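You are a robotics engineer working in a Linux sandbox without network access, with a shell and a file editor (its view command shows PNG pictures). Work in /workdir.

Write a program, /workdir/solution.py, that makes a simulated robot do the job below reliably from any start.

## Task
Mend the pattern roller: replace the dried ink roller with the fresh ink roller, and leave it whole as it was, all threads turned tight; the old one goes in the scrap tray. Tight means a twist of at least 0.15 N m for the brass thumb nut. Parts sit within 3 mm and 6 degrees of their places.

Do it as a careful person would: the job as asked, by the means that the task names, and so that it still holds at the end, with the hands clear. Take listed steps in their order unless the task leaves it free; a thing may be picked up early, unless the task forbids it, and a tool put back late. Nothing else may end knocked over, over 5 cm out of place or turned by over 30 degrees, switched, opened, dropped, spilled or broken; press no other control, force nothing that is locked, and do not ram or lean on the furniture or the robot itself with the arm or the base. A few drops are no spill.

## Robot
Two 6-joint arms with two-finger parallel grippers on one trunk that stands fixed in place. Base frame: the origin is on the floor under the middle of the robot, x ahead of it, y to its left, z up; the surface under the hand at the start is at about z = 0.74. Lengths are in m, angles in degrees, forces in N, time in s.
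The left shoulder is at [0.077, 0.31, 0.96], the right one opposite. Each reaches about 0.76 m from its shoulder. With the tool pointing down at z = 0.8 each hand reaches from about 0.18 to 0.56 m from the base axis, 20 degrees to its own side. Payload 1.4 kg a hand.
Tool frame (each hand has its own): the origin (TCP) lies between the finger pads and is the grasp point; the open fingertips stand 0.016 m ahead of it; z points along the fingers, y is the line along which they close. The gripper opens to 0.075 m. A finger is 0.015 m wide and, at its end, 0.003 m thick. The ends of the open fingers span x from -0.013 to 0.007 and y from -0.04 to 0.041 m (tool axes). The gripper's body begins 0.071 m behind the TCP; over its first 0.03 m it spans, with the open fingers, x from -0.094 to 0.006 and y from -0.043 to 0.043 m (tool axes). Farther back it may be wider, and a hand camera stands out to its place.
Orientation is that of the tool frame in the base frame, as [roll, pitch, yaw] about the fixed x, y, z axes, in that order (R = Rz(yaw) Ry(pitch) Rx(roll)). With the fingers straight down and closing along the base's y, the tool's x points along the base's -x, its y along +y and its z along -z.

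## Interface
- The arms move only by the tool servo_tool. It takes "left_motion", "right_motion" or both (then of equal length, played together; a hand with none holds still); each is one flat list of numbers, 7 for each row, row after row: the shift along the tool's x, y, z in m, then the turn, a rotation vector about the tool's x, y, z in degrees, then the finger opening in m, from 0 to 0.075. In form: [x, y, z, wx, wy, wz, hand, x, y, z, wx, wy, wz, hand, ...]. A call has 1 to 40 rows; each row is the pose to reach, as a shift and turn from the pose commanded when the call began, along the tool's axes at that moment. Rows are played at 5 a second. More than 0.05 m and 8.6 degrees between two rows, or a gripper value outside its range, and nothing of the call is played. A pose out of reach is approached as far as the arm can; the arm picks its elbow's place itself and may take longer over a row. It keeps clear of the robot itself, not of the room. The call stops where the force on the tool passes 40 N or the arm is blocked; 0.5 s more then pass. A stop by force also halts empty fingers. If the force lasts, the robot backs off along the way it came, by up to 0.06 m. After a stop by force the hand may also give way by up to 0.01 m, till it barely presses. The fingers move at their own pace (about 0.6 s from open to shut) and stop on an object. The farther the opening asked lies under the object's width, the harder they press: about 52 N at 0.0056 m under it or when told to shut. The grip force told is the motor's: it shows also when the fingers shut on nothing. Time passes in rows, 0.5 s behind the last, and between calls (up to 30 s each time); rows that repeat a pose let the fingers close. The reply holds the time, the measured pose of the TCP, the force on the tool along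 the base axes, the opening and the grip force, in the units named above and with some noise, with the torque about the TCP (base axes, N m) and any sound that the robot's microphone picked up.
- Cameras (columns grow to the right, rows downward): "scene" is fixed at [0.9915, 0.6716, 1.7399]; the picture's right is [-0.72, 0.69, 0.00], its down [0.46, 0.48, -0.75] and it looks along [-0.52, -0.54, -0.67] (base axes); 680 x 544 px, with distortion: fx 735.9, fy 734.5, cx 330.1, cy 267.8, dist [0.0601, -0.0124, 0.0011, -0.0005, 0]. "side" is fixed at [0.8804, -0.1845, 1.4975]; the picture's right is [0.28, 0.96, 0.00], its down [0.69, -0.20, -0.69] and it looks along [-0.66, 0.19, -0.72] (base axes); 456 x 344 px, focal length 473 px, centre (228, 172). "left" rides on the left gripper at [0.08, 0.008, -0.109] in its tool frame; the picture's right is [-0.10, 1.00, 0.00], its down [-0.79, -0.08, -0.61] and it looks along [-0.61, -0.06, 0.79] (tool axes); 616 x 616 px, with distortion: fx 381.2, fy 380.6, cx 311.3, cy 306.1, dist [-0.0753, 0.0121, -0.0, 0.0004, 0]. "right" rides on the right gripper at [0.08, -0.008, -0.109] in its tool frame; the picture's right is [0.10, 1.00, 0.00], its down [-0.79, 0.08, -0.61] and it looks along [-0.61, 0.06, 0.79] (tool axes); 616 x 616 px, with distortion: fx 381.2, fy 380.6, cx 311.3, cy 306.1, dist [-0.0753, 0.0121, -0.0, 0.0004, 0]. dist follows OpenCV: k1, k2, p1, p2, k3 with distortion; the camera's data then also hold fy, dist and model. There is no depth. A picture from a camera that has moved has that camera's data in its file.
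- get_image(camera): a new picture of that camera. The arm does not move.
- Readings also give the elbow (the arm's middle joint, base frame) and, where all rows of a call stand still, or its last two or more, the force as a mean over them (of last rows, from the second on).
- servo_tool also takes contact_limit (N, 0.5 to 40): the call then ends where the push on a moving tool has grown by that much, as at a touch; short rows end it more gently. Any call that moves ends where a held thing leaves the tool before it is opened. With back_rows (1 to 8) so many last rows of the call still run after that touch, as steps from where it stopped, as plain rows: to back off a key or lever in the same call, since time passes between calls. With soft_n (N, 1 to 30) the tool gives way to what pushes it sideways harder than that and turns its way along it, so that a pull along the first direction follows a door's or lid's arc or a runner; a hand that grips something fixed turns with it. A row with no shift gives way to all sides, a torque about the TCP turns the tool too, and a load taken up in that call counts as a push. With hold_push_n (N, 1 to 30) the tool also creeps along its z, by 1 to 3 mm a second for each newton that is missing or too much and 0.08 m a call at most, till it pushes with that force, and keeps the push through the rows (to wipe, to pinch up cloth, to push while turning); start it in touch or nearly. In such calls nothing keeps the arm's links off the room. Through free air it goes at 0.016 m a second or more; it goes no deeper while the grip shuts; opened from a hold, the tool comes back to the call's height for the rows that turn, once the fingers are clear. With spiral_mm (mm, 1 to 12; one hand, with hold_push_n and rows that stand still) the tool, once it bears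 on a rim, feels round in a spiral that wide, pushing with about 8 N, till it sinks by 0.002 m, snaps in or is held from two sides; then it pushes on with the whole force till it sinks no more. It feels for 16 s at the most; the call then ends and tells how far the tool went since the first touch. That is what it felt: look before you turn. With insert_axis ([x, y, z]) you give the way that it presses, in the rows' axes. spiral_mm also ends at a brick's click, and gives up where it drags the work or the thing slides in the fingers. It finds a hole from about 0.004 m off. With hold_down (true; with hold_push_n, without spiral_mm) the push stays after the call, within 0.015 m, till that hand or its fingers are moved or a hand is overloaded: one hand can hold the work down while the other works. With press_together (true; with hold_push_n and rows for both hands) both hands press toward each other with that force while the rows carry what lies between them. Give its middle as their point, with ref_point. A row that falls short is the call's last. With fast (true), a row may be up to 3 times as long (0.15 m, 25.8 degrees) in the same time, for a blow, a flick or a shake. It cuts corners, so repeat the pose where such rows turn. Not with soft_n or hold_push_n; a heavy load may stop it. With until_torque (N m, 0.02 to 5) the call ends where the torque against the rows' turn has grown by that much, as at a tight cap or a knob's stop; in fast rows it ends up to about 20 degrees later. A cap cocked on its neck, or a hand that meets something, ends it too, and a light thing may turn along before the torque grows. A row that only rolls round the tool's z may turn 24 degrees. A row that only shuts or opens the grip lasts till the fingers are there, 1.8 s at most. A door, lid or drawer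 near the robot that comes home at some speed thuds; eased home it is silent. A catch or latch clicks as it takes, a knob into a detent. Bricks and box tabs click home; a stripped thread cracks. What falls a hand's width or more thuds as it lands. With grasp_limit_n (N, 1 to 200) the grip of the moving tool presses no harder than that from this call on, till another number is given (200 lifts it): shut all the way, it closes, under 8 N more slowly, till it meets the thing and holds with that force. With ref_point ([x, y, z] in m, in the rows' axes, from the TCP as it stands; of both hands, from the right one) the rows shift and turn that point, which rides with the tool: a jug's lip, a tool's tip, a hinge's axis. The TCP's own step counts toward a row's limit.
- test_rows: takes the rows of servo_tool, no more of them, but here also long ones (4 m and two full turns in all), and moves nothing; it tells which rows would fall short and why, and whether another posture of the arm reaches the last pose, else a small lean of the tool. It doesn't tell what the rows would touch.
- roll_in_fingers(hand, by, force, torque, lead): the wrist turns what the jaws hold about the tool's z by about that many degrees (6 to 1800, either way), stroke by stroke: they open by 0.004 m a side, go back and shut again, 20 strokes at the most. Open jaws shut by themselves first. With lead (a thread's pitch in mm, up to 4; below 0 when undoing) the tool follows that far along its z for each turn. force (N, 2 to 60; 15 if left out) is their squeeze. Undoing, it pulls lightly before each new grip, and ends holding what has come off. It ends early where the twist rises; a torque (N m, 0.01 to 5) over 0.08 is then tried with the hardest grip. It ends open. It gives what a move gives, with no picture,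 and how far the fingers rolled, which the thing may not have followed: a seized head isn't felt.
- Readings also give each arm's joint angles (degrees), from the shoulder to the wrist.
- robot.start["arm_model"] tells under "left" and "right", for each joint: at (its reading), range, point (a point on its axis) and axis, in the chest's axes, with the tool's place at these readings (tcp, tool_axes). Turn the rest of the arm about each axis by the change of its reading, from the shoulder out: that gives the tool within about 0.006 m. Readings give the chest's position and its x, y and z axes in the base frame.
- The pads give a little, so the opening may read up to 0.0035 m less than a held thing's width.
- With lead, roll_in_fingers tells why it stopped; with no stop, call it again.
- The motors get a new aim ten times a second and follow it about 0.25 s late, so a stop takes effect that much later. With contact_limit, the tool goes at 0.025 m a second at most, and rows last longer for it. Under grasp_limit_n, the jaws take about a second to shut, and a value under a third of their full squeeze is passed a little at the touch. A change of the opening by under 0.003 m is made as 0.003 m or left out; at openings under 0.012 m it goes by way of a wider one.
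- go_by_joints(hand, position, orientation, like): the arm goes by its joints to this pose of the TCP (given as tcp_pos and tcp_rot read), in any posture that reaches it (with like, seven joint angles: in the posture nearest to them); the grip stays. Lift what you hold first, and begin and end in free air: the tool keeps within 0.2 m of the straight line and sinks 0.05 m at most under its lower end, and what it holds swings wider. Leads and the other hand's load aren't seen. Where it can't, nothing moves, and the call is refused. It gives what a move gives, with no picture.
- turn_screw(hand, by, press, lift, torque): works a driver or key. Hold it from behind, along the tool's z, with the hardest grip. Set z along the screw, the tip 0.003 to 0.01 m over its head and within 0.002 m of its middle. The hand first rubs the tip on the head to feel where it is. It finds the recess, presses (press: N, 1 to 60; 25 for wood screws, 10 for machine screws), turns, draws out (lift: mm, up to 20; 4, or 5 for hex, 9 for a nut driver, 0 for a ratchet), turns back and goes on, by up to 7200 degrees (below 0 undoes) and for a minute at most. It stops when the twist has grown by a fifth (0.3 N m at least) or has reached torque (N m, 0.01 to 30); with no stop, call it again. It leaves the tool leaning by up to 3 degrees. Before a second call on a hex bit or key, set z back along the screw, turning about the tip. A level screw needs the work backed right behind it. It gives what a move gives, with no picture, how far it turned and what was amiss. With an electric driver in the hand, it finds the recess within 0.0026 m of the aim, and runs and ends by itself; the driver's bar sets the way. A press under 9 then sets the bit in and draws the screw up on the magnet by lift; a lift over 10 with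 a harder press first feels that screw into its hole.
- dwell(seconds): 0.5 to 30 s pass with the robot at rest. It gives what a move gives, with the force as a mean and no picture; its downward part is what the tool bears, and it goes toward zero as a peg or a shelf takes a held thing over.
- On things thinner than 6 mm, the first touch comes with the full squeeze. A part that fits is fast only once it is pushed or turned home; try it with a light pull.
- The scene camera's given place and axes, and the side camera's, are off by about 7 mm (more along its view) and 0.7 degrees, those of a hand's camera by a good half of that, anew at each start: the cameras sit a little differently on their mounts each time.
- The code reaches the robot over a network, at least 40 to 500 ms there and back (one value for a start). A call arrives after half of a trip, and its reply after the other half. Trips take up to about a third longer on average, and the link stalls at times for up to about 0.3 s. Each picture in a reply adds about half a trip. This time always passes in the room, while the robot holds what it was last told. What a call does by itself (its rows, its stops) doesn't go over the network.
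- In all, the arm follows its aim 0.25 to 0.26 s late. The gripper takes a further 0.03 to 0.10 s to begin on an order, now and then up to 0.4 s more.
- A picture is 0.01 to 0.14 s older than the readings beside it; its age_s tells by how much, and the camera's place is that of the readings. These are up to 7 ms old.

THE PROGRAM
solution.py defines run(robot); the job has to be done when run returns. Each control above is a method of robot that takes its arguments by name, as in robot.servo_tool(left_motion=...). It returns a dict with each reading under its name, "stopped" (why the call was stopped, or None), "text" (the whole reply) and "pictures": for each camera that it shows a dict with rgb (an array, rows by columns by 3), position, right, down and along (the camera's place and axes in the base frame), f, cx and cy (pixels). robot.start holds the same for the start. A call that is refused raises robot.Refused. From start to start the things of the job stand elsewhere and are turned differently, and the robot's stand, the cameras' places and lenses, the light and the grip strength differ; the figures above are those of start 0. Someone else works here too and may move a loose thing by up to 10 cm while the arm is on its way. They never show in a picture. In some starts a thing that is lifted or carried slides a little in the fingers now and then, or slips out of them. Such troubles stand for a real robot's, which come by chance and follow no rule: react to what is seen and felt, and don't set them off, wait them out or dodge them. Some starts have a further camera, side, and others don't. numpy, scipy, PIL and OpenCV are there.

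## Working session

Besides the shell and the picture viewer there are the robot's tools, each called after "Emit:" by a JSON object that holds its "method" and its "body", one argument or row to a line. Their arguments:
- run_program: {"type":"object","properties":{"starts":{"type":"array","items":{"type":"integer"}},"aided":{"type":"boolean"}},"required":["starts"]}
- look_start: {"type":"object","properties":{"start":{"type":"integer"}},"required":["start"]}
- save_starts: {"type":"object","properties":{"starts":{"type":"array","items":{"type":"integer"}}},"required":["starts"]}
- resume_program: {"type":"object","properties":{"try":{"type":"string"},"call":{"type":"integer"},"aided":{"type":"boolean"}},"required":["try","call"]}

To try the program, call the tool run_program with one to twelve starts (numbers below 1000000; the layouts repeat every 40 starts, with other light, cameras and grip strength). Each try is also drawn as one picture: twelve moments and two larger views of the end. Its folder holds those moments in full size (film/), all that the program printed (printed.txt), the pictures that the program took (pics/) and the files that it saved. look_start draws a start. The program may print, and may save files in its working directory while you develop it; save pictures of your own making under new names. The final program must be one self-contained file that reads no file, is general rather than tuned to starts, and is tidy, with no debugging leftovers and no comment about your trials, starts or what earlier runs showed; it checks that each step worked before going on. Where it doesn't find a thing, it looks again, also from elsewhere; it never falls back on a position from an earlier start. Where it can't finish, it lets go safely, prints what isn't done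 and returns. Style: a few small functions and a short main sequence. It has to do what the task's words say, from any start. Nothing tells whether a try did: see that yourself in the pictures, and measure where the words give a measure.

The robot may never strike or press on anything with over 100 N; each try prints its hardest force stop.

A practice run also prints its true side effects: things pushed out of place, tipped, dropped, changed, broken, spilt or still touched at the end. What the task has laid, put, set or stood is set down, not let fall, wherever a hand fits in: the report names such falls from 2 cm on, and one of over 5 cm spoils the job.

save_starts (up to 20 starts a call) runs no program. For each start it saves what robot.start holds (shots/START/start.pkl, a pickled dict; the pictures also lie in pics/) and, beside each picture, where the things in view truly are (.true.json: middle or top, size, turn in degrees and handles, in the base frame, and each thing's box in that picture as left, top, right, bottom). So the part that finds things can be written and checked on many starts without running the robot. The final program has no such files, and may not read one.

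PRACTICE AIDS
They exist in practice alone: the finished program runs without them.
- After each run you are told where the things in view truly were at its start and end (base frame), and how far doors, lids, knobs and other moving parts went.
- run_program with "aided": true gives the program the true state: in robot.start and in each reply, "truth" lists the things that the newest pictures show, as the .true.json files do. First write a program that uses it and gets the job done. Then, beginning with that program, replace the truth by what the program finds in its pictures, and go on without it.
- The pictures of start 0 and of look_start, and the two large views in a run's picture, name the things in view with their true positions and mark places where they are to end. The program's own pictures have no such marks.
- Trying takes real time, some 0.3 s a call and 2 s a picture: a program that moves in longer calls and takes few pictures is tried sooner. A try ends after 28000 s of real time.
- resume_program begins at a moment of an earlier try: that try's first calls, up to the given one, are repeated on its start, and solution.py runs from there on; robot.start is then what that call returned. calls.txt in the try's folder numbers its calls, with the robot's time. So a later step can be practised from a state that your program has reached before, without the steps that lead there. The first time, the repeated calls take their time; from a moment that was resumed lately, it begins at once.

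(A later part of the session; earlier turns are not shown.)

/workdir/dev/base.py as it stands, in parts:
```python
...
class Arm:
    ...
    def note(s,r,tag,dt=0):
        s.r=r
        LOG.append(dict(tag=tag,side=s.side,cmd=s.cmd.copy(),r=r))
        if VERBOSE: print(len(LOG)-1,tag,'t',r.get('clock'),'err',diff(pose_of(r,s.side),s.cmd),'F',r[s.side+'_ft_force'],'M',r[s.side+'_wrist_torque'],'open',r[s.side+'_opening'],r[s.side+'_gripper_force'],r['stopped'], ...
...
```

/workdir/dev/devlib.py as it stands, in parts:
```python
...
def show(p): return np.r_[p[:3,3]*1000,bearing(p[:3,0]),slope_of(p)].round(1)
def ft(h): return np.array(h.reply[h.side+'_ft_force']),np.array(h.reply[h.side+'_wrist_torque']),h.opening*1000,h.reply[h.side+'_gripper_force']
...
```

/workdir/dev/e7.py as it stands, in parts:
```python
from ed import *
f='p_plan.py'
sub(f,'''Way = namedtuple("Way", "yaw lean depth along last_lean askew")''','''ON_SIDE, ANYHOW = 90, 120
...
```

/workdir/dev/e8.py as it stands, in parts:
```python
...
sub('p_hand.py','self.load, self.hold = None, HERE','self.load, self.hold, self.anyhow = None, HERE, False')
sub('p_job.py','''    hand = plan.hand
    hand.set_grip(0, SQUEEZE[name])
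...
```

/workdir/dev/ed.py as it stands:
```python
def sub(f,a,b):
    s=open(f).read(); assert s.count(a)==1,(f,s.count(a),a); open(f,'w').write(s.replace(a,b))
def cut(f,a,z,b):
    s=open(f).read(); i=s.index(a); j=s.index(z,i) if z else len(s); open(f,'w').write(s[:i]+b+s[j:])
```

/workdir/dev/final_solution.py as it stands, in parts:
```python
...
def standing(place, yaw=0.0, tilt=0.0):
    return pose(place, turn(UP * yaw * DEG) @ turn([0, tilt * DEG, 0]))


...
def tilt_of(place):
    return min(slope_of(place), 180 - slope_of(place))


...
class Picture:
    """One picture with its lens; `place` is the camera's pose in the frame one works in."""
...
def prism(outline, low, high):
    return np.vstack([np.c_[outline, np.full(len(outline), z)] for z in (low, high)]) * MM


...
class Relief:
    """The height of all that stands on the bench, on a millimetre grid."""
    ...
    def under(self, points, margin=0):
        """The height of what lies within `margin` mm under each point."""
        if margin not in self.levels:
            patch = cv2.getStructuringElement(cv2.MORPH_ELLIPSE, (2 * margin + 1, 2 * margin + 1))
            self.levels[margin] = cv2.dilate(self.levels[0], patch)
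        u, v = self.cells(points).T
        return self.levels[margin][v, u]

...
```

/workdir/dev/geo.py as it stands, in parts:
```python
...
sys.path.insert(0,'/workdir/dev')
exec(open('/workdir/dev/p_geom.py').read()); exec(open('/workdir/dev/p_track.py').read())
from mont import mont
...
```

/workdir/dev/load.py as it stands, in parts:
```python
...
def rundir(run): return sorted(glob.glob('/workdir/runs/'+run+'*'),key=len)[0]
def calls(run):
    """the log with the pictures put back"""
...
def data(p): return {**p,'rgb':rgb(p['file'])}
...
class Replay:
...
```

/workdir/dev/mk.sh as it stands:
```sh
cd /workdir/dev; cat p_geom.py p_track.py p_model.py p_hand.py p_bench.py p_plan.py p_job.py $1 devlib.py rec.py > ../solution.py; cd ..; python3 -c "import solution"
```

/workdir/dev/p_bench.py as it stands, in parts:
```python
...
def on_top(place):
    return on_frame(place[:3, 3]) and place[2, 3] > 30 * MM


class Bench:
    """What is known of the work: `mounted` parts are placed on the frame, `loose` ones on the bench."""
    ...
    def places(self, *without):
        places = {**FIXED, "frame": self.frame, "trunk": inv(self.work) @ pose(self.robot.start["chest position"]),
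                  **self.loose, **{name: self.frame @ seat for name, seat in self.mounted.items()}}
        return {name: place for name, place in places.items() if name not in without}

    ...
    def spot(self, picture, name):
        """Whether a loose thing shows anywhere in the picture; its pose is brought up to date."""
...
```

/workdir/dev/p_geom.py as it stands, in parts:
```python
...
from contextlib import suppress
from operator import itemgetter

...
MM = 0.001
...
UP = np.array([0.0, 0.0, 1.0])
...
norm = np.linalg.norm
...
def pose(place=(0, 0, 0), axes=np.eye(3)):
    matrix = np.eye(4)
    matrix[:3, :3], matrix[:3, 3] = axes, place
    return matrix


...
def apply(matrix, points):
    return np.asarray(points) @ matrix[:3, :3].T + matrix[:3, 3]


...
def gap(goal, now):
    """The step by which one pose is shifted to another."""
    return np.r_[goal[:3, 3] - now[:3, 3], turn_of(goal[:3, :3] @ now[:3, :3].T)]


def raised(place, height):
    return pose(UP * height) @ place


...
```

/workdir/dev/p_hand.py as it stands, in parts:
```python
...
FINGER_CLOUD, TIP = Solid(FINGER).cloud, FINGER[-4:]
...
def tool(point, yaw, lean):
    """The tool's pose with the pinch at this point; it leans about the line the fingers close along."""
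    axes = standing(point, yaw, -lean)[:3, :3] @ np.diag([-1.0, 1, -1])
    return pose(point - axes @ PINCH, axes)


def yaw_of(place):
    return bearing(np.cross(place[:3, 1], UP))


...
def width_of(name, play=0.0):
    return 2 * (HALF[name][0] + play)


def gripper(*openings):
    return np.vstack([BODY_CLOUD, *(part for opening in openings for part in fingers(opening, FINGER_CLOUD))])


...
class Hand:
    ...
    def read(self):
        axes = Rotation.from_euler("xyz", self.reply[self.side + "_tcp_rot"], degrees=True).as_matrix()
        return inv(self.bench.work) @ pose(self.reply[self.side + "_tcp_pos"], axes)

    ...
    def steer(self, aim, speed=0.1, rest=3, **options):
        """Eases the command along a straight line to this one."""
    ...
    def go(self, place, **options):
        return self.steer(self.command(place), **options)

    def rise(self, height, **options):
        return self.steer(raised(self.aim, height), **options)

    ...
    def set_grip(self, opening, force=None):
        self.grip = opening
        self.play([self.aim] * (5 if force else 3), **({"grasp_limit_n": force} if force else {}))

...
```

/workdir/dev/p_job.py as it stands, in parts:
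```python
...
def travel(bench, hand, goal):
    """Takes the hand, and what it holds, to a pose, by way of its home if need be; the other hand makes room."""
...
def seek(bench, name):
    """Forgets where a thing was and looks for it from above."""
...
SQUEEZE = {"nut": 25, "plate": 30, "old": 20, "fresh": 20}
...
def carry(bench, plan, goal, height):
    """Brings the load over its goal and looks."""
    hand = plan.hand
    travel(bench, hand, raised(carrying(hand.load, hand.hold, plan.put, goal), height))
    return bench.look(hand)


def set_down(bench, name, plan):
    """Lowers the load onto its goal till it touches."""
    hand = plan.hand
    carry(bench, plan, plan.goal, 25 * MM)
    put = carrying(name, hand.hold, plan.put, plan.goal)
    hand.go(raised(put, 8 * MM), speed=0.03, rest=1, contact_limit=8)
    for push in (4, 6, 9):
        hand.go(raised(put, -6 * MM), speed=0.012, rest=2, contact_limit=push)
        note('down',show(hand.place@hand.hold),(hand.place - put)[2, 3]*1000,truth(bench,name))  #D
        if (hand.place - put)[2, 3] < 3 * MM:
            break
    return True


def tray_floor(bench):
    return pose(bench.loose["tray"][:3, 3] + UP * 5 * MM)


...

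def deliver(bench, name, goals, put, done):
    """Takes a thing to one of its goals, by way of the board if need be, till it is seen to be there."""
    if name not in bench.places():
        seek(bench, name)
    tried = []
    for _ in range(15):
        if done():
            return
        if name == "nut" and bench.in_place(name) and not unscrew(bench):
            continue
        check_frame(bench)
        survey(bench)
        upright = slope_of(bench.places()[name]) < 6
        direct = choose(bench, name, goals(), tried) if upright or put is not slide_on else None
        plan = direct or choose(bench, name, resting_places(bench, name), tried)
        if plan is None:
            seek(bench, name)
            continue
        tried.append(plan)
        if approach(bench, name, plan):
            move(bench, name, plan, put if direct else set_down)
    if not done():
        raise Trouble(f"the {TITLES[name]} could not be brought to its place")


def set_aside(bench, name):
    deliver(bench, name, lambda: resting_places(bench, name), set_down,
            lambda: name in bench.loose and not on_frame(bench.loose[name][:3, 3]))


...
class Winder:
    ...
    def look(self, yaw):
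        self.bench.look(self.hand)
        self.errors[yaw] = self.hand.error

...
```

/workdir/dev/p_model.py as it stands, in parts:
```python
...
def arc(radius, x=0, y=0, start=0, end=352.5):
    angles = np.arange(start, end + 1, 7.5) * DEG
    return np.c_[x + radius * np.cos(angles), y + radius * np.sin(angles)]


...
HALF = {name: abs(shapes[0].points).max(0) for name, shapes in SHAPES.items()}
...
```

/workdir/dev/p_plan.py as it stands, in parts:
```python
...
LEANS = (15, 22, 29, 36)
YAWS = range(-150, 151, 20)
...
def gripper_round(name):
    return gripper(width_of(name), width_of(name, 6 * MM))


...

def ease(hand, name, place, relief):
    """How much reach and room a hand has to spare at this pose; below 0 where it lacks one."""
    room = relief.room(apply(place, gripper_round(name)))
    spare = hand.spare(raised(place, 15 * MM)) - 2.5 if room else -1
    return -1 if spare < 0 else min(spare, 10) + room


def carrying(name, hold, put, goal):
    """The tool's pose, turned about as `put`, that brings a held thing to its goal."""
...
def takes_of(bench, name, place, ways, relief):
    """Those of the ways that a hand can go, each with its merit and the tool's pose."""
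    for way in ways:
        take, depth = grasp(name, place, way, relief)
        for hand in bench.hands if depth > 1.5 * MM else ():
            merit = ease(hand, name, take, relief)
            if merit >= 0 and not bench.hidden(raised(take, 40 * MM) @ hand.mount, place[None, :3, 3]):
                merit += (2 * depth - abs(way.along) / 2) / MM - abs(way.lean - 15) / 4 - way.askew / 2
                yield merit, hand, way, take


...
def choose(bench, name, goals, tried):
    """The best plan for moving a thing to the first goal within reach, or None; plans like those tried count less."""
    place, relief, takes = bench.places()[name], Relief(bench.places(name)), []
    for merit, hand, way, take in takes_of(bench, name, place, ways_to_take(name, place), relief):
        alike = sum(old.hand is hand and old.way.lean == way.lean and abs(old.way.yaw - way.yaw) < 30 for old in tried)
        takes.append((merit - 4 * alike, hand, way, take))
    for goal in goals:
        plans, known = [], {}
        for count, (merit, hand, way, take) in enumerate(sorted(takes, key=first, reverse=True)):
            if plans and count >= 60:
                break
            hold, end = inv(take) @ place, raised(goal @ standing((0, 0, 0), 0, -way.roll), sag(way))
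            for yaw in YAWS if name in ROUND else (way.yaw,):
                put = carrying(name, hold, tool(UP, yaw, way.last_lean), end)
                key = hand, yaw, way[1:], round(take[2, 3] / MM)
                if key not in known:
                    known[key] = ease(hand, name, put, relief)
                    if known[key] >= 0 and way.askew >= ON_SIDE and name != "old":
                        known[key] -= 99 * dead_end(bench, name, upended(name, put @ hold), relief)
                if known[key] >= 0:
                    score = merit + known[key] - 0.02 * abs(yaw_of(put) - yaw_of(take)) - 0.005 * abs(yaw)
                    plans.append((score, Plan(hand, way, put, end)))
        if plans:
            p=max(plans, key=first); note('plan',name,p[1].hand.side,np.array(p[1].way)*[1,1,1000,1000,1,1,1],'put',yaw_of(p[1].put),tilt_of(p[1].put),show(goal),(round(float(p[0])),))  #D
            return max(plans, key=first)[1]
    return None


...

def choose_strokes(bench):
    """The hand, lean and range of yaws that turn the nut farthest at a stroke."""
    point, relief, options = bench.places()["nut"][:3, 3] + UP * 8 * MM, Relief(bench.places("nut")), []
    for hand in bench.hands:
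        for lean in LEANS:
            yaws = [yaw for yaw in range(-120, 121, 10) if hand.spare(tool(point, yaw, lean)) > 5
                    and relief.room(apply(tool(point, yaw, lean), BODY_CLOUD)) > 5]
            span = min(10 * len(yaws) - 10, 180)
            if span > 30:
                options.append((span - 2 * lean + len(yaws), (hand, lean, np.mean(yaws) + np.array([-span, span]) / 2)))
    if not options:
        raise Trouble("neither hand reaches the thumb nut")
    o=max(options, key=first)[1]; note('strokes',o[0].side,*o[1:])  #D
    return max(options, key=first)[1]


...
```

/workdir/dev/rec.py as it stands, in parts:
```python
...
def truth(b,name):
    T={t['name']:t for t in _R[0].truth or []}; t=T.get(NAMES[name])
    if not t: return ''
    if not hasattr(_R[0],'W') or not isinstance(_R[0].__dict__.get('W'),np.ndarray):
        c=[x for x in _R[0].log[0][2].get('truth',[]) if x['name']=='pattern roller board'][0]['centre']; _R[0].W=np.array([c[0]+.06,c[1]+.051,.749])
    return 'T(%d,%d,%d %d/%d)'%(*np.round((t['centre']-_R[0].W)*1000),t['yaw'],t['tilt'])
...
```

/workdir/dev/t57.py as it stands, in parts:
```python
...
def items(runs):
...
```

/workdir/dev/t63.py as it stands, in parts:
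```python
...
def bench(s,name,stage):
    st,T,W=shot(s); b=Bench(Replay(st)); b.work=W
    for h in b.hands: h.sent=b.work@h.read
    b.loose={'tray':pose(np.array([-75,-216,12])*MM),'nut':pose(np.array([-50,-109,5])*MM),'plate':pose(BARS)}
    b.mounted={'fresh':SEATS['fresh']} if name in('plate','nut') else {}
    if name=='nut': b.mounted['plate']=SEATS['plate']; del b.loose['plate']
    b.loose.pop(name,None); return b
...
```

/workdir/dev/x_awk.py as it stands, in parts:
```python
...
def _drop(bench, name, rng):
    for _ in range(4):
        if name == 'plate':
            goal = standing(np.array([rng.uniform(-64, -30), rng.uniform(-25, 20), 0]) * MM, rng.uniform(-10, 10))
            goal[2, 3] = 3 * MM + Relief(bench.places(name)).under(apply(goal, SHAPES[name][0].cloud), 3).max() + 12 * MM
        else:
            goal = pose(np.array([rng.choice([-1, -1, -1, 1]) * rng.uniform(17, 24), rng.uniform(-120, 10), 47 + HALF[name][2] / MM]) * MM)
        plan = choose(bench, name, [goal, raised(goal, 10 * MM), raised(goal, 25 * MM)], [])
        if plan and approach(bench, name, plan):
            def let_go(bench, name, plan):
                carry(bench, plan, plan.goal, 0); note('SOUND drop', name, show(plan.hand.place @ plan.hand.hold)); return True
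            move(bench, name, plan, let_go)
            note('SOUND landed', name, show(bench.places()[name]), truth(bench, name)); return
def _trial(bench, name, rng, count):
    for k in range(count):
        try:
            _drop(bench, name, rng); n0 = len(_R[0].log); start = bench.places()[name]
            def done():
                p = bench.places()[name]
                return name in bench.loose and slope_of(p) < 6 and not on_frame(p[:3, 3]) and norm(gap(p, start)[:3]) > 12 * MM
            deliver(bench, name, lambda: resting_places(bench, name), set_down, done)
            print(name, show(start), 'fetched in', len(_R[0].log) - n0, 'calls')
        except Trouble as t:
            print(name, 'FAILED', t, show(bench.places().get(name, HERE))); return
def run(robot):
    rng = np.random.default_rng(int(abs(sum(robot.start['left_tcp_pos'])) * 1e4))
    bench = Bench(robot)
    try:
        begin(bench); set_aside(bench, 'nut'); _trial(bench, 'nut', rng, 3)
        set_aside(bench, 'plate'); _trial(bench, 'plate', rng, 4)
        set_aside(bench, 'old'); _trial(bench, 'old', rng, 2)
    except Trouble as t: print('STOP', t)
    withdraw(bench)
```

```bash
cd /workdir/dev; cat > e9.py <<'E'
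from ed import *
f='p_plan.py'
sub(f,'''def ease(hand, name, place, relief):
    """How much reach and room a hand has to spare at this pose; below 0 where it lacks one."""
    room = relief.room(apply(place, gripper_round(name)))
''','''def ease(hand, shape, place, relief):
    """How much reach and room a hand of this shape has to spare at this pose; below 0 where it lacks one."""
    room = relief.room(apply(place, shape))
''')
sub(f,'merit = ease(hand, name, take, relief)','merit = ease(hand, gripper_round(name), take, relief)')
sub(f,'known[key] = ease(hand, name, put, relief)','known[key] = ease(hand, gripper_round(name), put, relief)')
sub(f,'''def choose_strokes(bench):''','''def choose_drag(bench, name):
    """A hand or None, its pose with the shut fingers on a thing, and the shift from there to more open ground."""
    middle, relief = bench.places()[name][:3, 3], Relief(bench.places(name))

    def crowding(shift):
        return (relief.under(middle + np.outer(np.linspace(0, 1, 9), shift), 25) > 12 * MM).sum() + shift[0]

    shift = min(prism(arc(35), 0, 0), key=crowding)
    point, options = middle + shift / 7, [(0, None, None)]
    top = relief.under(point[None], 3)[0] + 2 * HALF[name][2]
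    for hand, yaw, lean in product(bench.hands, YAWS, (0, *LEANS)):
        place = tool(point, yaw, lean)
        place = pose(point - apply(place, TIP).mean(0)) @ place
        place = raised(place, top - apply(place, TIP)[:, 2].min())
        merit = min(ease(hand, gripper(0), end, relief) for end in (place, pose(shift + UP * 8 * MM) @ place))
        options.append((merit / (1 + lean / 40), hand, place))
    return *max(options, key=first)[1:], shift


def choose_strokes(bench):''')
sub('p_geom.py','from operator import itemgetter','from itertools import product\nfrom operator import itemgetter')
f='p_job.py'
s=open(f).read(); print(s[s.index('def set_down'):s.index('def tray_floor')]); print(s[s.index('def deliver'):s.index('def set_aside')])
E
python3 e9.py; grep -n "turns = " p_bench.py
```

```text
def set_down(bench, name, plan):
    """Lowers the load onto its goal till it touches."""
    hand = plan.hand
    carry(bench, plan, plan.goal, 25 * MM)
    put = carrying(name, hand.hold, plan.put, plan.goal)
    hand.go(raised(put, 8 * MM), speed=0.03, rest=1, contact_limit=8)
    for push in (4, 6, 9):
        hand.go(raised(put, -6 * MM), speed=0.012, rest=2, contact_limit=push)
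        note('down',show(hand.place@hand.hold),(hand.place - put)[2, 3]*1000,truth(bench,name))  #D
        if (hand.place - put)[2, 3] < 3 * MM:
            break
    return True



def deliver(bench, name, goals, put, done):
    """Takes a thing to one of its goals, by way of the board if need be, till it is seen to be there."""
    if name not in bench.places():
        seek(bench, name)
    tried = []
    for _ in range(15):
        if done():
            return
        if name == "nut" and bench.in_place(name) and not unscrew(bench):
            continue
        check_frame(bench)
        survey(bench)
        upright = slope_of(bench.places()[name]) < 6
        direct = choose(bench, name, goals(), tried) if upright or put is not slide_on else None
        plan = direct or choose(bench, name, resting_places(bench, name), tried)
        if plan is None:
            seek(bench, name)
            continue
        tried.append(plan)
        if approach(bench, name, plan):
            move(bench, name, plan, put if direct else set_down)
    if not done():
        raise Trouble(f"the {TITLES[name]} could not be brought to its place")



169:            turns = {"plate": [(axis - 90, 0), (axis + 90, 0)], "tray": [(yaw, 0) for yaw in (0, 22, 45, 67)]}
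```

```bash
cd /workdir/dev; cat > e10.py <<'E'
from ed import *
f='p_plan.py'
cut(f,'    point, options = middle + shift / 7','        merit = min(ease(hand, gripper(0)','''    point, options = middle + shift / 9, [(0, None, None)]
    point[2] = relief.under(point[None], 3)[0] + 2 * HALF[name][2]
    for hand, yaw, lean in product(bench.hands, YAWS, (8, *LEANS)):
        place = tool(point, yaw, lean)
        place = pose(point - min(apply(place, TIP[::2]), key=itemgetter(2))) @ place
''')
f='p_job.py'
cut(f,'def set_down','def tray_floor','''def touch(hand, place):
    """Comes down on a pose till the hand or its load bears on something."""
    hand.go(raised(place, 8 * MM), speed=0.03, rest=1, contact_limit=8)
    for push in (4, 6, 9):
        hand.go(raised(place, -6 * MM), speed=0.012, rest=2, contact_limit=push)
        note('down',show(hand.place@hand.hold),(hand.place - place)[2, 3]*1000,truth(hand.bench,hand.load or 'frame'))  #D
        if (hand.place - place)[2, 3] < 3 * MM:
            break


def set_down(bench, name, plan):
    hand = plan.hand
    carry(bench, plan, plan.goal, 25 * MM)
    touch(hand, carrying(name, hand.hold, plan.put, plan.goal))
    return True


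def drag(bench, name):
    """Draws a thing that the fingers can't get round to more open ground, with their tips on its top."""
    hand, place, shift = choose_drag(bench, name)
    note('SOUND drag',name,hand and hand.side,shift*1000,hand and np.array([yaw_of(place),tilt_of(place)]),truth(bench,name))  #D
    if hand and travel(bench, hand, raised(place, 50 * MM)):
        hand.set_grip(0, SQUEEZE[name])
        hand.go(raised(place, 25 * MM), speed=0.03, contact_limit=8)
        bench.look(hand)
        touch(hand, place)
        note('touched',show(hand.place),ft(hand))  #D
        hand.steer(pose(shift - UP * 4 * MM) @ hand.aim, speed=0.025, contact_limit=15)
        note('dragged',show(hand.place),ft(hand))  #D
        hand.rise(50 * MM, speed=0.05)
        hand.set_grip(width_of(name, 7 * MM))


''')
sub(f,'''        if plan is None:
            seek(bench, name)
''','''        if plan is None:
            if name in bench.loose and not on_top(bench.loose[name]):
                drag(bench, name)
            seek(bench, name)
''')
sub(f,'for _ in range(15):','for _ in range(24):')
sub('p_bench.py','''            turns = {"plate": [(axis - 90, 0), (axis + 90, 0)], "tray": [(yaw, 0) for yaw in (0, 22, 45, 67)]}''',
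'''            turns = {"plate": product((axis - 90, axis + 90), (0, -45, 45)), "tray": product((0, 22, 45, 67), [0])}''')
E
python3 e10.py; cat > t66.py <<'E'
from t63 import *
for s,name,x,y,z,yaw,sl in ((14,'nut',-29,-6,5,0,0),(10,'nut',-23,-85,5,0,0),(0,'nut',24,-75,5,0,0),(21,'nut',24,-75,5,0,0),(3,'plate',-42,-3,7,3,-14),(0,'plate',-39,12,7,9,-5),(10,'plate',-45,6,15,-7,-54),(21,'plate',-42,-3,7,3,-14),(10,'old',28,-12,17,0,20),(14,'nut',-85,-160,5,0,0)):
    b=bench(s,name,0); b.loose[name]=standing(np.array([x,y,z])*MM,yaw,sl)
    t=time.time(); h,p,sh=choose_drag(b,name)
    print(s,name,x,y,h and h.side,sh*1000,h and (show(p)[:3],round(yaw_of(p)),round(tilt_of(p)),Relief(b.places(name)).room(apply(p,gripper(0)))),round(time.time()-t,1))
# the steep plate and the hidden things, in the pictures that were taken
for run,name,cs in (('031_start10','plate',range(335,345)),('031_start14','nut',range(160,170)),('031_start38','plate',range(339,352))):
    L=calls(run); K=pickle.load(open(rundir(run)+'/kept.pkl','rb'))
    for k in K:
        if k['call'] not in cs or k['load']: continue
        b=Bench(Replay(L[0][2])); b.work,b.frame,b.mounted,b.loose=k['work'],k['frame'],dict(k['mounted']),{n:p for n,p in k['loose'].items() if n!=name}
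        pic=Picture(data(L[k['call']][2]['pictures'][k['side']])); pic.place=k['cam']; pic.free[400:]=0
        print(run,k['call'],b.spot(pic,name) and show(b.loose[name]))
E
python3 t66.py
```

```text
14 nut -29 -6 left [-35.   0.   0.] (array([-34.3, -10. ,  26.8]), -110, 8, 5) 0.9
10 nut -23 -85 right [-35.   0.   0.] (array([-26.9, -80.8,  26.8]), 90, 8, 3) 0.8
0 nut 24 -75 right [30.31 17.5   0.  ] (array([ 29.5, -72.7,  27.2]), 10, 15, 5) 1.0
21 nut 24 -75 None [30.31 17.5   0.  ] None 1.1
3 plate -42 -3 left [-35.   0.   0.] (array([-48.6,  -6.2,  22.7]), -130, 8, 8) 0.8
0 plate -39 12 left [-34.7   -4.57   0.  ] (array([-45.6,   8.3,  22.7]), -130, 8, 8) 0.9
10 plate -45 6 left [-35.   0.   0.] (array([-51.6,   2.8,  22.7]), -130, 8, 8) 0.9
21 plate -42 -3 left [-35.   0.   0.] (array([-47.3,  -7. ,  22.7]), -110, 8, 8) 0.9
10 old 28 -12 left [21.31 27.77  0.  ] (array([33.1, -5.7, 42.2]), 50, 8, 8) 0.9
14 nut -85 -160 left [-13.39  32.34   0.  ] (array([ -82.3, -157.1,   26.8]), -10, 8, 8) 0.9
031_start10 336 False
031_start10 339 [-38.6  -1.5  -1.5  -6.4  26. ]
031_start10 343 [-44.5   7.5  15.2  -8.7  53.7]
031_start14 164 [ -29.6   -6.     5.  -105.8    0. ]
031_start14 166 [ -28.8   -5.9   11.4 -105.6   57.3]
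031_start14 169 [ -28.1   -6.8    6.2 -158.8   11.1]
031_start38 342 False
031_start38 344 [-37.1  -1.9  20.9 175.2  65.7]
031_start38 348 [ -35.6   -2.8   21.2 -166.4   58.7]
031_start38 350 False
```

```bash
cd /workdir/dev; python3 - <<'E'
from ed import *
sub('x_awk.py',"""start = bench.places()[name]
""","""start = bench.places()[name]
            if k == 0 and name != 'old' and not on_top(start): drag(bench, name); seek(bench, name); note('SOUND after', show(bench.places()[name]), truth(bench, name))
""")
sub('x_awk.py',"norm(gap(p, start)[:3]) > 12 * MM","(abs(p[0, 3] + .09) < .012 if name == 'plate' else True)")
sub('x_awk.py',"rng.uniform(-64, -30)","rng.uniform(-46, -30)")
sub('x_awk.py',"_trial(bench, 'plate', rng, 4)","_trial(bench, 'plate', rng, 3)")
sub('x_awk.py',"_trial(bench, 'nut', rng, 3)","_trial(bench, 'nut', rng, 2)")
sub('x_awk.py',"_trial(bench, 'old', rng, 2)","_trial(bench, 'old', rng, 1)")
E
sh mk.sh x_awk.py
```

```text
(no output)
```

Emit:
{"method": "run_program", "body": {
  "starts": [3,0,14,10],
  "aided": true
}}

```text
start 3: the program ran to its end; ended at 1370 s after 673 calls; force stops 0; side effects: none; picture: runs/032_start3/film.png
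truly, at the start (base frame, m): stamp wheel middle [0.37, 0.095, 0.77], turned -90.0 degrees; fresh ink roller middle [0.253, 0.196, 0.762], turned 151.0 degrees; side plate middle [0.37, 0.049, 0.788], turned -90.0 degrees; brass thumb nut middle [0.37, 0.007, 0.796], turned -90.0 degrees; dried ink roller middle [0.37, 0.051, 0.77], turned -90.0 degrees; roller scrap top [0.295, -0.165, 0.753], turned -90.0 degrees; pattern roller board middle [0.31, 0.0, 0.75], turned -90.0 degrees; roller frame middle [0.37, 0.003, 0.775], turned -90.0 degrees; scrap tray middle [0.295, -0.165, 0.761], turned -90.0 degrees; ink pad middle [0.52, 0.28, 0.748], turned -90.0 degrees; word stamp middle [0.47, -0.23, 0.777], turned -90.0 degrees; craft mat middle [0.52, 0.02, 0.741], turned -90.0 degrees; card offcut middle [0.55, -0.165, 0.741], turned -168.0 degrees; ink pad middle [0.52, 0.42, 0.748], turned -90.0 degrees; word stamp middle [0.47, -0.33, 0.777], turned -90.0 degrees
truly, at the end (base frame, m): stamp wheel middle [0.371, 0.095, 0.77], turned -91.0 degrees; fresh ink roller middle [0.254, 0.196, 0.762], turned 151.0 degrees; side plate middle [0.279, 0.019, 0.76], turned -90.0 degrees; brass thumb nut middle [0.323, 0.013, 0.754], turned 123.0 degrees; dried ink roller middle [0.329, -0.059, 0.762], turned -9.0 degrees; roller scrap top [0.296, -0.165, 0.753], turned -90.0 degrees; chipboard tag middle [0.445, -0.47, 0.8], turned -90.0 degrees; chipboard tag middle [0.467, -0.47, 0.8], turned -90.0 degrees; chipboard tag middle [0.489, -0.47, 0.8], turned -90.0 degrees; tag rack middle [0.48, -0.47, 0.759], turned -90.0 degrees; word stamp middle [0.47, -0.33, 0.777], turned -90.0 degrees; chipboard tag middle [0.515, -0.47, 0.8], turned -90.0 degrees; scrap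 tray middle [0.296, -0.165, 0.761], turned -90.0 degrees; ink pad middle [0.52, 0.42, 0.748], turned -90.0 degrees; word stamp middle [0.47, -0.23, 0.777], turned -90.0 degrees; ink pad middle [0.52, 0.28, 0.748], turned -90.0 degrees
truly, parts that move: tag punch lever turns from 0 (shut) to 26 (open) degrees: -0 at the start, -0 to -0 on the way, -0 at the end
nut [-42.4   5.6   5.  -57.2   0. ] fetched in 21 calls
nut [ -43.2  -37.    -6.2 -172.8    7. ] fetched in 18 calls
plate [-48.2 -25.2  13.   -1.4   0. ] fetched in 33 calls
plate [-42.6  16.5  10.1   2.2   7.9] fetched in 178 calls
plate [-30.7  -4.   27.8  -2.5  20.8] fetched in 55 calls
old [ 53.5 -11.2   6.9   3.8  16. ] fetched in 24 calls

start 0: the program ran to its end; ended at 1389 s after 698 calls; force stops 0; side effects: none; picture: runs/032_start0/film.png
truly, at the start (base frame, m): stamp wheel middle [0.47, 0.045, 0.77], turned -90.0 degrees; fresh ink roller middle [0.47, 0.123, 0.762], turned -54.0 degrees; side plate middle [0.47, -0.001, 0.788], turned -90.0 degrees; brass thumb nut middle [0.47, -0.043, 0.796], turned -90.0 degrees; dried ink roller middle [0.47, 0.001, 0.77], turned -90.0 degrees; roller scrap top [0.395, -0.215, 0.753], turned -90.0 degrees; scrap tray middle [0.395, -0.215, 0.761], turned -90.0 degrees; pattern roller board middle [0.41, -0.05, 0.75], turned -90.0 degrees; roller frame middle [0.47, -0.047, 0.775], turned -90.0 degrees; glitter jar middle [0.42, 0.66, 0.768], turned -80.0 degrees; glue bottle middle [0.5, 0.65, 0.8], turned -110.0 degrees; word stamp middle [0.57, -0.28, 0.777], turned -90.0 degrees; note card middle [0.567, 0.52, 0.741], turned -90.0 degrees; word stamp middle [0.57, -0.38, 0.777], turned -90.0 degrees; ink pad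 middle [0.62, 0.37, 0.748], turned -90.0 degrees; craft mat middle [0.62, -0.03, 0.741], turned -90.0 degrees
truly, at the end (base frame, m): stamp wheel middle [0.471, 0.045, 0.77], turned -100.0 degrees; fresh ink roller middle [0.47, 0.123, 0.762], turned -54.0 degrees; side plate middle [0.327, -0.039, 0.752], turned -90.0 degrees; brass thumb nut middle [0.362, -0.053, 0.761], turned 78.0 degrees; dried ink roller middle [0.416, -0.107, 0.762], turned 95.0 degrees; roller scrap top [0.395, -0.215, 0.753], turned -90.0 degrees; scrap tray middle [0.395, -0.215, 0.761], turned -90.0 degrees; chipboard tag middle [0.544, -0.52, 0.8], turned -90.0 degrees; word stamp middle [0.57, -0.38, 0.777], turned -90.0 degrees; chipboard tag middle [0.566, -0.52, 0.8], turned -90.0 degrees; word stamp middle [0.57, -0.28, 0.777], turned -90.0 degrees; chipboard tag middle [0.588, -0.52, 0.8], turned -90.0 degrees; ink pad middle [0.62, 0.37, 0.748], turned -90.0 degrees; tag rack middle [0.58, -0.52, 0.759], turned -90.0 degrees; chipboard tag middle [0.615, -0.52, 0.8], turned -90.0 degrees; pattern roller board middle [0.41, -0.05, 0.75], turned -90.0 degrees
truly, parts that move: tag punch lever turns from 0 (shut) to 26 (open) degrees: -0 at the start, -0 to -0 on the way, -0 at the end
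nut [-37.2 -74.9  12.5 134.8 116.2] fetched in 19 calls
nut [-43.1 -24.1  12.5  93.  117.6] fetched in 16 calls
plate FAILED the side plate could not be brought to its place [-143.8  -37.8    3.    -0.4    0. ]
old [-36.7 -21.3  14.5 153.1  90. ] fetched in 23 calls

start 14: the program ran to its end; ended at 988 s after 526 calls; force stops 0; side effects: none; picture: runs/032_start14/film.png
truly, at the start (base frame, m): stamp wheel middle [0.47, 0.145, 0.77], turned -90.0 degrees; fresh ink roller middle [0.419, 0.243, 0.762], turned 178.0 degrees; side plate middle [0.47, 0.099, 0.788], turned -90.0 degrees; brass thumb nut middle [0.47, 0.057, 0.796], turned -90.0 degrees; dried ink roller middle [0.47, 0.101, 0.77], turned -90.0 degrees; roller scrap top [0.395, -0.115, 0.753], turned -90.0 degrees; scrap tray middle [0.395, -0.115, 0.761], turned -90.0 degrees; pattern roller board middle [0.41, 0.05, 0.75], turned -90.0 degrees; roller frame middle [0.47, 0.053, 0.775], turned -90.0 degrees; ink pad middle [0.62, 0.33, 0.748], turned -90.0 degrees; word stamp middle [0.57, -0.18, 0.777], turned -90.0 degrees; craft mat middle [0.62, 0.07, 0.741], turned -90.0 degrees; word stamp middle [0.57, -0.28, 0.777], turned -90.0 degrees; ink pad middle [0.62, 0.47, 0.748], turned -90.0 degrees
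truly, at the end (base frame, m): stamp wheel middle [0.47, 0.145, 0.77], turned -90.0 degrees; fresh ink roller middle [0.419, 0.243, 0.762], turned 178.0 degrees; side plate middle [0.379, 0.063, 0.76], turned -90.0 degrees; brass thumb nut middle [0.427, 0.086, 0.754], turned 128.0 degrees; dried ink roller middle [0.418, -0.014, 0.762], turned 55.0 degrees; roller scrap top [0.395, -0.115, 0.753], turned -90.0 degrees; chipboard tag middle [0.544, -0.42, 0.8], turned -90.0 degrees; chipboard tag middle [0.566, -0.42, 0.8], turned -90.0 degrees; scrap tray middle [0.395, -0.115, 0.761], turned -90.0 degrees; tag rack middle [0.58, -0.42, 0.759], turned -90.0 degrees; word stamp middle [0.57, -0.28, 0.777], turned -90.0 degrees; ink pad middle [0.62, 0.33, 0.748], turned -90.0 degrees; ink pad middle [0.62, 0.47, 0.748], turned -90.0 degrees; pattern roller board middle [0.41, 0.05, 0.75], turned -90.0 degrees; word stamp middle [0.57, -0.18, 0.777], turned -90.0 degrees; glitter jar middle [0.42, 0.76, 0.768], turned -80.0 degrees
truly, parts that move: tag punch lever turns from 0 (shut) to 26 (open) degrees: -0 at the start, -0 to -0 on the way, -0 at the end
nut [ -43.8   -6.2    5.  -178.5    0. ] fetched in 33 calls
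nut [-43.4 -17.3   5.   34.8   0. ] fetched in 0 calls
The side plate slipped out of the fingers.
The side plate slipped out of the fingers.
plate [-33.1   2.   28.   -8.7  17.8] fetched in 74 calls
plate [-44.4  -2.6  13.8  14.7   4.3] fetched in 23 calls
plate [-47.   -2.2  14.1  -1.2  15.4] fetched in 23 calls
old [-38.8 -50.2  14.5   4.6  90. ] fetched in 21 calls

start 10: the program ran to its end; ended at 1387 s after 713 calls; force stops 0; side effects: none; picture: runs/032_start10/film.png
truly, at the start (base frame, m): stamp wheel middle [0.42, 0.045, 0.77], turned -90.0 degrees; fresh ink roller middle [0.294, 0.124, 0.762], turned 66.0 degrees; side plate middle [0.42, -0.001, 0.788], turned -90.0 degrees; brass thumb nut middle [0.42, -0.043, 0.796], turned -90.0 degrees; dried ink roller middle [0.42, 0.001, 0.77], turned -90.0 degrees; roller scrap top [0.345, -0.215, 0.753], turned -90.0 degrees; scrap tray middle [0.345, -0.215, 0.761], turned -90.0 degrees; word stamp middle [0.52, -0.28, 0.777], turned -90.0 degrees; roller frame middle [0.42, -0.047, 0.775], turned -90.0 degrees; pattern roller board middle [0.36, -0.05, 0.75], turned -90.0 degrees; word stamp middle [0.52, -0.38, 0.777], turned -90.0 degrees; card offcut middle [0.6, -0.215, 0.741], turned -168.0 degrees; ink pad middle [0.57, 0.23, 0.748], turned -90.0 degrees; craft mat middle [0.57, -0.03, 0.741], turned -90.0 degrees; marker middle [0.625, -0.33, 0.747], turned -96.0 degrees; chipboard tag middle [0.516, -0.52, 0.8], turned -90.0 degrees
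truly, at the end (base frame, m): stamp wheel middle [0.423, 0.046, 0.774], turned -92.0 degrees; fresh ink roller middle [0.295, 0.124, 0.762], turned 66.0 degrees; side plate middle [0.335, -0.034, 0.76], turned -90.0 degrees; brass thumb nut middle [0.378, -0.086, 0.754], turned 111.0 degrees; dried ink roller middle [0.38, -0.125, 0.762], turned -16.0 degrees; roller scrap top [0.346, -0.215, 0.753], turned -90.0 degrees; scrap tray middle [0.346, -0.215, 0.761], turned -90.0 degrees; glitter jar middle [0.37, 0.66, 0.768], turned -80.0 degrees; word stamp middle [0.52, -0.38, 0.777], turned -90.0 degrees; glue bottle middle [0.45, 0.65, 0.8], turned -110.0 degrees; word stamp middle [0.52, -0.28, 0.777], turned -90.0 degrees; tag rack middle [0.53, -0.52, 0.759], turned -90.0 degrees; ink pad middle [0.57, 0.37, 0.748], turned -90.0 degrees; ink pad middle [0.57, 0.23, 0.748], turned -90.0 degrees; pattern roller board middle [0.361, -0.05, 0.75], turned -90.0 degrees
truly, parts that move: eyelet press ram slides from 0 (shut) to 48 (open) mm: -0 at the start, -0 to -0 on the way, -0 at the end; tag punch lever turns from 0 (shut) to 26 (open) degrees: -0 at the start, -0 to -0 on the way, -0 at the end
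nut [-47.7 -82.8   5.  -28.    0. ] fetched in 14 calls
nut [-42.6 -88.   -4.1  56.3   1.5] fetched in 0 calls
The side plate slipped out of the fingers.
plate [-83.6 -30.   10.7  -0.1   0. ] fetched in 15 calls
plate [-43.2   9.6   7.6   5.9   9.9] fetched in 216 calls
The side plate slipped out of the fingers.
plate [-38.8   5.5   7.7   7.1  12.6] fetched in 53 calls
old [-50.1 -21.7  14.5   2.9  90. ] fetched in 30 calls
```

```bash
cd /workdir/runs; for d in 032_*; do echo "== $d"; grep "SOUND landed\|SOUND drag\|touched\|dragged\|SOUND after" $d/notes.txt | sed 's/SOUND//; s/  */ /g' | cut -c1-130 ; done
```

```text
== 032_start0
161 301s landed nut [-37.2 -74.9 12.5 134.8 116.2] T(-37,-77,5 120/180)
161 301s drag nut right [-35. 0. 0.] [-70. 8.] T(-37,-77,5 120/180)
168 316s touched [-40.1 -78.7 26.1 109.8 172.2] (array([ 0.2, -0.8, 1. ]), array([ 0.01, -0.05, 0. ]), 0.0, 29.7)
169 320s dragged [-76.6 -79.7 20.9 110.4 171.8] (array([ 1.2, 0.8, -1.3]), array([-0.02, 0.01, 0.05]), 0.0, 29.0)
180 335s after [-37.8 -76.6 5. -59.4 0. ] T(-37,-77,5 120/180)
201 369s landed nut [-43.1 -24.1 12.5 93. 117.6] T(-43,-25,5 84/0)
202 369s drag nut left [-35. 0. 0.] [-130. 8.] T(-43,-25,5 84/0)
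211 423s touched [-46.6 -27.6 24. 50.1 171.8] (array([-0.2, -0.2, 1. ]), array([0.02, 0.01, 0.02]), 0.0, 29.5)
212 426s dragged [-78.9 -26.2 17.5 49.8 172.5] (array([ 2.9, 0.4, -0.4]), array([ 0.01, -0.04, -0.02]), 0.0, 29.3)
264 530s landed plate [-42. -16.5 6.4 3.1 11.4] T(-42,-18,7 -87/14)
264 530s drag plate left [-35. 0. 0.] [-130. 8.] T(-42,-18,7 -87/14)
271 554s touched [-47.3 -20.4 25. 50. 172.1] (array([-0.5, 0.5, 2. ]), array([-0.04, 0. , -0.01]), 0.0, 0.1)
272 558s dragged [-79.6 -19.7 17.6 49.9 172.6] (array([ 2. , -2.6, -1.2]), array([-0.01, -0.05, -0.01]), 0.0, 0.0)
277 574s after [-42.1 -16.9 3. 1.8 0. ] T(-42,-19,3 -88/0)
278 574s drag plate left [-35. 0. 0.] [-130. 8.] T(-42,-19,3 -88/0)
285 598s touched [-47.2 -20. 23.8 50.3 172.3] (array([ 0.2, -0.2, -0.3]), array([-0.01, -0.01, 0. ]), 0.0, 0.0)
286 601s dragged [-82.2 -17.8 19.4 50. 172.7] (array([ 2.4, -3.3, 0.4]), array([ 0.01, -0.03, -0.01]), 0.0, 0.1)
296 629s drag plate left [-35. 0. 0.] [-130. 8.] T(-42,-19,3 -88/0)
304 654s touched [-47.8 -20.6 22.1 50.2 172.3] (array([-1.2, 0.7, 0.9]), array([-0.04, 0.01, 0.02]), 0.0, 4.7)
305 657s dragged [-79.4 -19.8 17. 49.9 172.6] (array([ 2.4, -2. , -1.5]), array([ 0.01, -0.03, -0.02]), 0.0, 4.4)
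315 685s drag plate left [-35. 0. 0.] [-130. 8.] T(-42,-19,3 -88/0)
324 711s touched [-46.6 -21.6 23. 50. 172.2] (array([-1.8, 2. , 0.4]), array([-0.03, -0.02, -0.01]), 0.0, 0.4)
325 715s dragged [-77.9 -22.5 19.2 49.5 172.4] (array([0.1, 0.5, 1. ]), array([ 0.02, -0.06, -0.02]), 0.0, 0.3)
335 742s drag plate left [-35. 0. 0.] [-130. 8.] T(-42,-19,3 -88/0)
344 769s touched [-48.5 -20.7 22. 50.3 172.5] (array([ 1.2, -2.1, 2.8]), array([ 0.01, 0. , -0.02]), 0.0, 14.9)
345 773s dragged [-82.4 -21. 16.4 50. 172.8] (array([ 2.7, -2. , 0.2]), array([ 0.01, 0. , -0.01]), 0.0, 16.2)
351 789s drag plate left [-35. 0. 0.] [-130. 8.] T(-42,-19,3 -88/0)
358 813s touched [-48.7 -20.6 22.7 50.3 172.7] (array([ 1.1, -1.4, -0.5]), array([0.04, 0.01, 0.03]), 0.0, 12.9)
359 816s dragged [-83.1 -18.7 18.4 50.2 173.1] (array([ 2.6, -1.3, -0.9]), array([ 0.01, -0.02, -0.03]), 0.0, 12.8)
672 1338s landed old [-36.7 -21.3 14.5 153.1 90. ] T(-36,-21,15 -116/90)
== 032_start10
165 327s landed nut [-47.7 -82.8 5. -28. 0. ] T(-47,-83,5 52/180)
165 327s drag nut left [-35. 0. 0.] [-130. 8.] T(-47,-83,5 52/180)
173 353s touched [-54.1 -85.9 26.2 49.9 171.8] (array([-0.1, 0.4, 2.1]), array([-0.02, 0.01, 0.02]), 0.0, 38.8)
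174 357s dragged [-87.8 -83.8 19.4 49.6 172.3] (array([ 1.7, -2.7, -0.8]), array([ 0.03, -0.03, -0.03]), 0.0, 38.5)
179 373s after [-48.2 -83.1 5.3 -33.2 2.7] T(-47,-84,5 50/180)
206 426s landed nut [-42.6 -88. -4.1 56.3 1.5] T(-43,-88,5 111/0)
254 519s landed plate [-83.6 -30. 10.7 -0.1 0. ] T(-83,-32,11 -90/0)
254 519s drag plate left [-35. 0. 0.] [-130. 8.] T(-83,-32,11 -90/0)
263 546s touched [-89.9 -32.7 30.9 50. 171.9] (array([ 1.2, -2.2, 3.3]), array([0.02, 0. , 0. ]), 0.0, 0.1)
264 550s dragged [-109.1 -34.5 29. 49.1 173.8] (array([ 5.8, -0.9, 5.8]), array([ 0.02, -0.05, -0.04]), 0.0, 0.0)
269 566s after [-90.8 -31.1 10.7 -2.3 0. ] T(-91,-33,11 -92/0)
289 611s landed plate [-43.2 9.6 7.6 5.9 9.9] T(-43,8,7 -84/11)
524 963s landed plate [-38.8 5.5 7.7 7.1 12.6] T(-38,4,8 -83/16)
525 963s drag plate left [-35. 0. 0.] [-130. 8.] T(-38,4,8 -83/16)
534 992s touched [-43.1 1.2 26.2 50.4 171.5] (array([-0.4, -0.5, 3.9]), array([-0.02, -0.06, 0.03]), 0.0, 46.3)
535 995s dragged [-76.5 -0.2 20.4 49.9 171.8] (array([ 2. , -1.9, -1.7]), array([ 0.02, -0.02, -0.01]), 0.0, 46.3)
681 1313s landed old [-50.1 -21.7 14.5 2.9 90. ] T(-48,-23,15 -88/90)
== 032_start14
165 313s landed nut [ -43.8 -6.2 5. -178.5 0. ] T(-43,-5,5 60/180)
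165 313s drag nut left [-35. 0. 0.] [-110. 8.] T(-43,-5,5 60/180)
172 334s touched [-49.1 -10.4 26.8 70.2 172.2] (array([-0.6, 0.5, 2.4]), array([ 0. , -0.02, 0.04]), 0.0, 46.0)
173 337s dragged [-84.1 -8.7 22.2 69.8 172.7] (array([ 2.2, -0.8, -0.9]), array([ 0.05, -0.01, 0.01]), 0.0, 45.8)
178 349s after [ -46.6 -5.9 12.2 -121.4 124.9] T(-44,-5,5 58/180)
179 349s drag nut left [-35. 0. 0.] [-110. 8.] T(-44,-5,5 58/180)
186 397s touched [-52.1 -10.9 27. 70.1 171.7] (array([-1.6, 0. , 1.6]), array([-0.05, 0. , -0.03]), 0.0, 34.4)
187 401s dragged [-87.1 -9.1 21.7 69.8 172.2] (array([ 1.9, -1.5, -0.8]), array([ 0.04, 0. , -0.01]), 0.0, 34.8)
219 452s landed nut [-43.4 -17.3 5. 34.8 0. ] T(-43,-17,5 124/0)
280 552s landed plate [-33.1 2. 28. -8.7 17.8] T(-34,-5,25 -97/24)
280 552s drag plate left [-35. 0. 0.] [30. 15.] T(-34,-5,25 -97/24)
290 579s touched [ -34.3 2.9 45.4 -150.2 165. ] (array([-1. , 0. , 4.3]), array([ 0.02, -0.01, -0.01]), 0.0, 46.1)
291 582s dragged [ -70.4 3.4 38.8 -150.5 165.4] (array([ 2. , -0.8, -0.9]), array([ 0.03, 0.04, -0.03]), 0.0, 45.6)
295 590s after [-36.4 -4.9 24.5 -9.8 22.3] T(-36,-7,24 -96/23)
375 732s landed plate [-44.4 -2.6 13.8 14.7 4.3] T(-44,-6,13 -75/5)
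419 799s landed plate [-47. -2.2 14.1 -1.2 15.4] T(-47,-5,13 -93/9)
502 937s landed old [-38.8 -50.2 14.5 4.6 90. ] T(-38,-50,15 -85/90)
== 032_start3
162 342s landed nut [-42.4 5.6 5. -57.2 0. ] T(-42,6,5 55/180)
162 342s drag nut left [-35. 0. 0.] [-130. 8.] T(-42,6,5 55/180)
168 362s touched [-48. 2.8 26.1 50.2 172.2] (array([-0.6, 0.1, 3.6]), array([-0.03, -0.02, -0.01]), 0.0, 34.6)
169 366s dragged [-80.1 -0.7 21.6 49.4 172.1] (array([ 2.6, -1.6, -0.8]), array([-0.01, -0.03, 0. ]), 0.0, 34.4)
183 396s after [-43.1 5. 5. 57.4 0. ] T(-42,6,5 55/180)
209 444s landed nut [ -43.2 -37. -6.2 -172.8 7. ] T(-45,-37,5 125/0)
210 444s drag nut left [-35. 0. 0.] [-130. 8.] T(-45,-37,5 125/0)
217 466s touched [-50. -39.4 26.1 50.1 172.1] (array([-0.2, 0.1, 2.1]), array([ 0.01, -0.01, 0.03]), 0.0, 39.7)
218 470s dragged [-84.6 -38.3 21.3 49.9 172.6] (array([ 0.9, -0.7, -1.4]), array([ 0.01, -0.03, -0.06]), 0.0, 40.8)
278 586s landed plate [-48.2 -25.2 13. -1.4 0. ] T(-47,-12,11 -91/8)
278 586s drag plate left [-35. 0. 0.] [-130. 8.] T(-47,-12,11 -91/8)
284 602s touched [-54.8 -24.8 31.2 50.3 172.4] (array([ 1.3, -2.2, 3.1]), array([0.05, 0.06, 0.03]), 0.0, 0.1)
285 606s dragged [-88.1 -23.4 26.1 50. 172.9] (array([ 2. , -0.9, -0.6]), array([ 0.03, -0.03, -0.01]), 0.0, 0.0)
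289 618s after [-49.4 -9. 11.1 -6. 11.5] T(-49,-11,11 -97/7)
331 697s landed plate [-42.6 16.5 10.1 2.2 7.9] T(-42,14,9 -87/6)
543 1097s landed plate [-30.7 -4. 27.8 -2.5 20.8] T(-30,-6,27 -89/22)
562 1143s drag plate left [-35. 0. 0.] [-130. 8.] T(-37,-3,10 -82/8)
571 1169s touched [-36.1 4.4 27.5 50.8 174.3] (array([ 0.1, -1.2, 4.4]), array([0.01, 0.04, 0.01]), 0.0, 0.6)
572 1173s dragged [-54.1 0.9 27.3 49.9 175.1] (array([ 3.5, -0.1, 8.8]), array([-0.03, 0. , 0.03]), 0.0, 1.1)
646 1310s landed old [ 53.5 -11.2 6.9 3.8 16. ] T(53,-12,10 -55/165)
```

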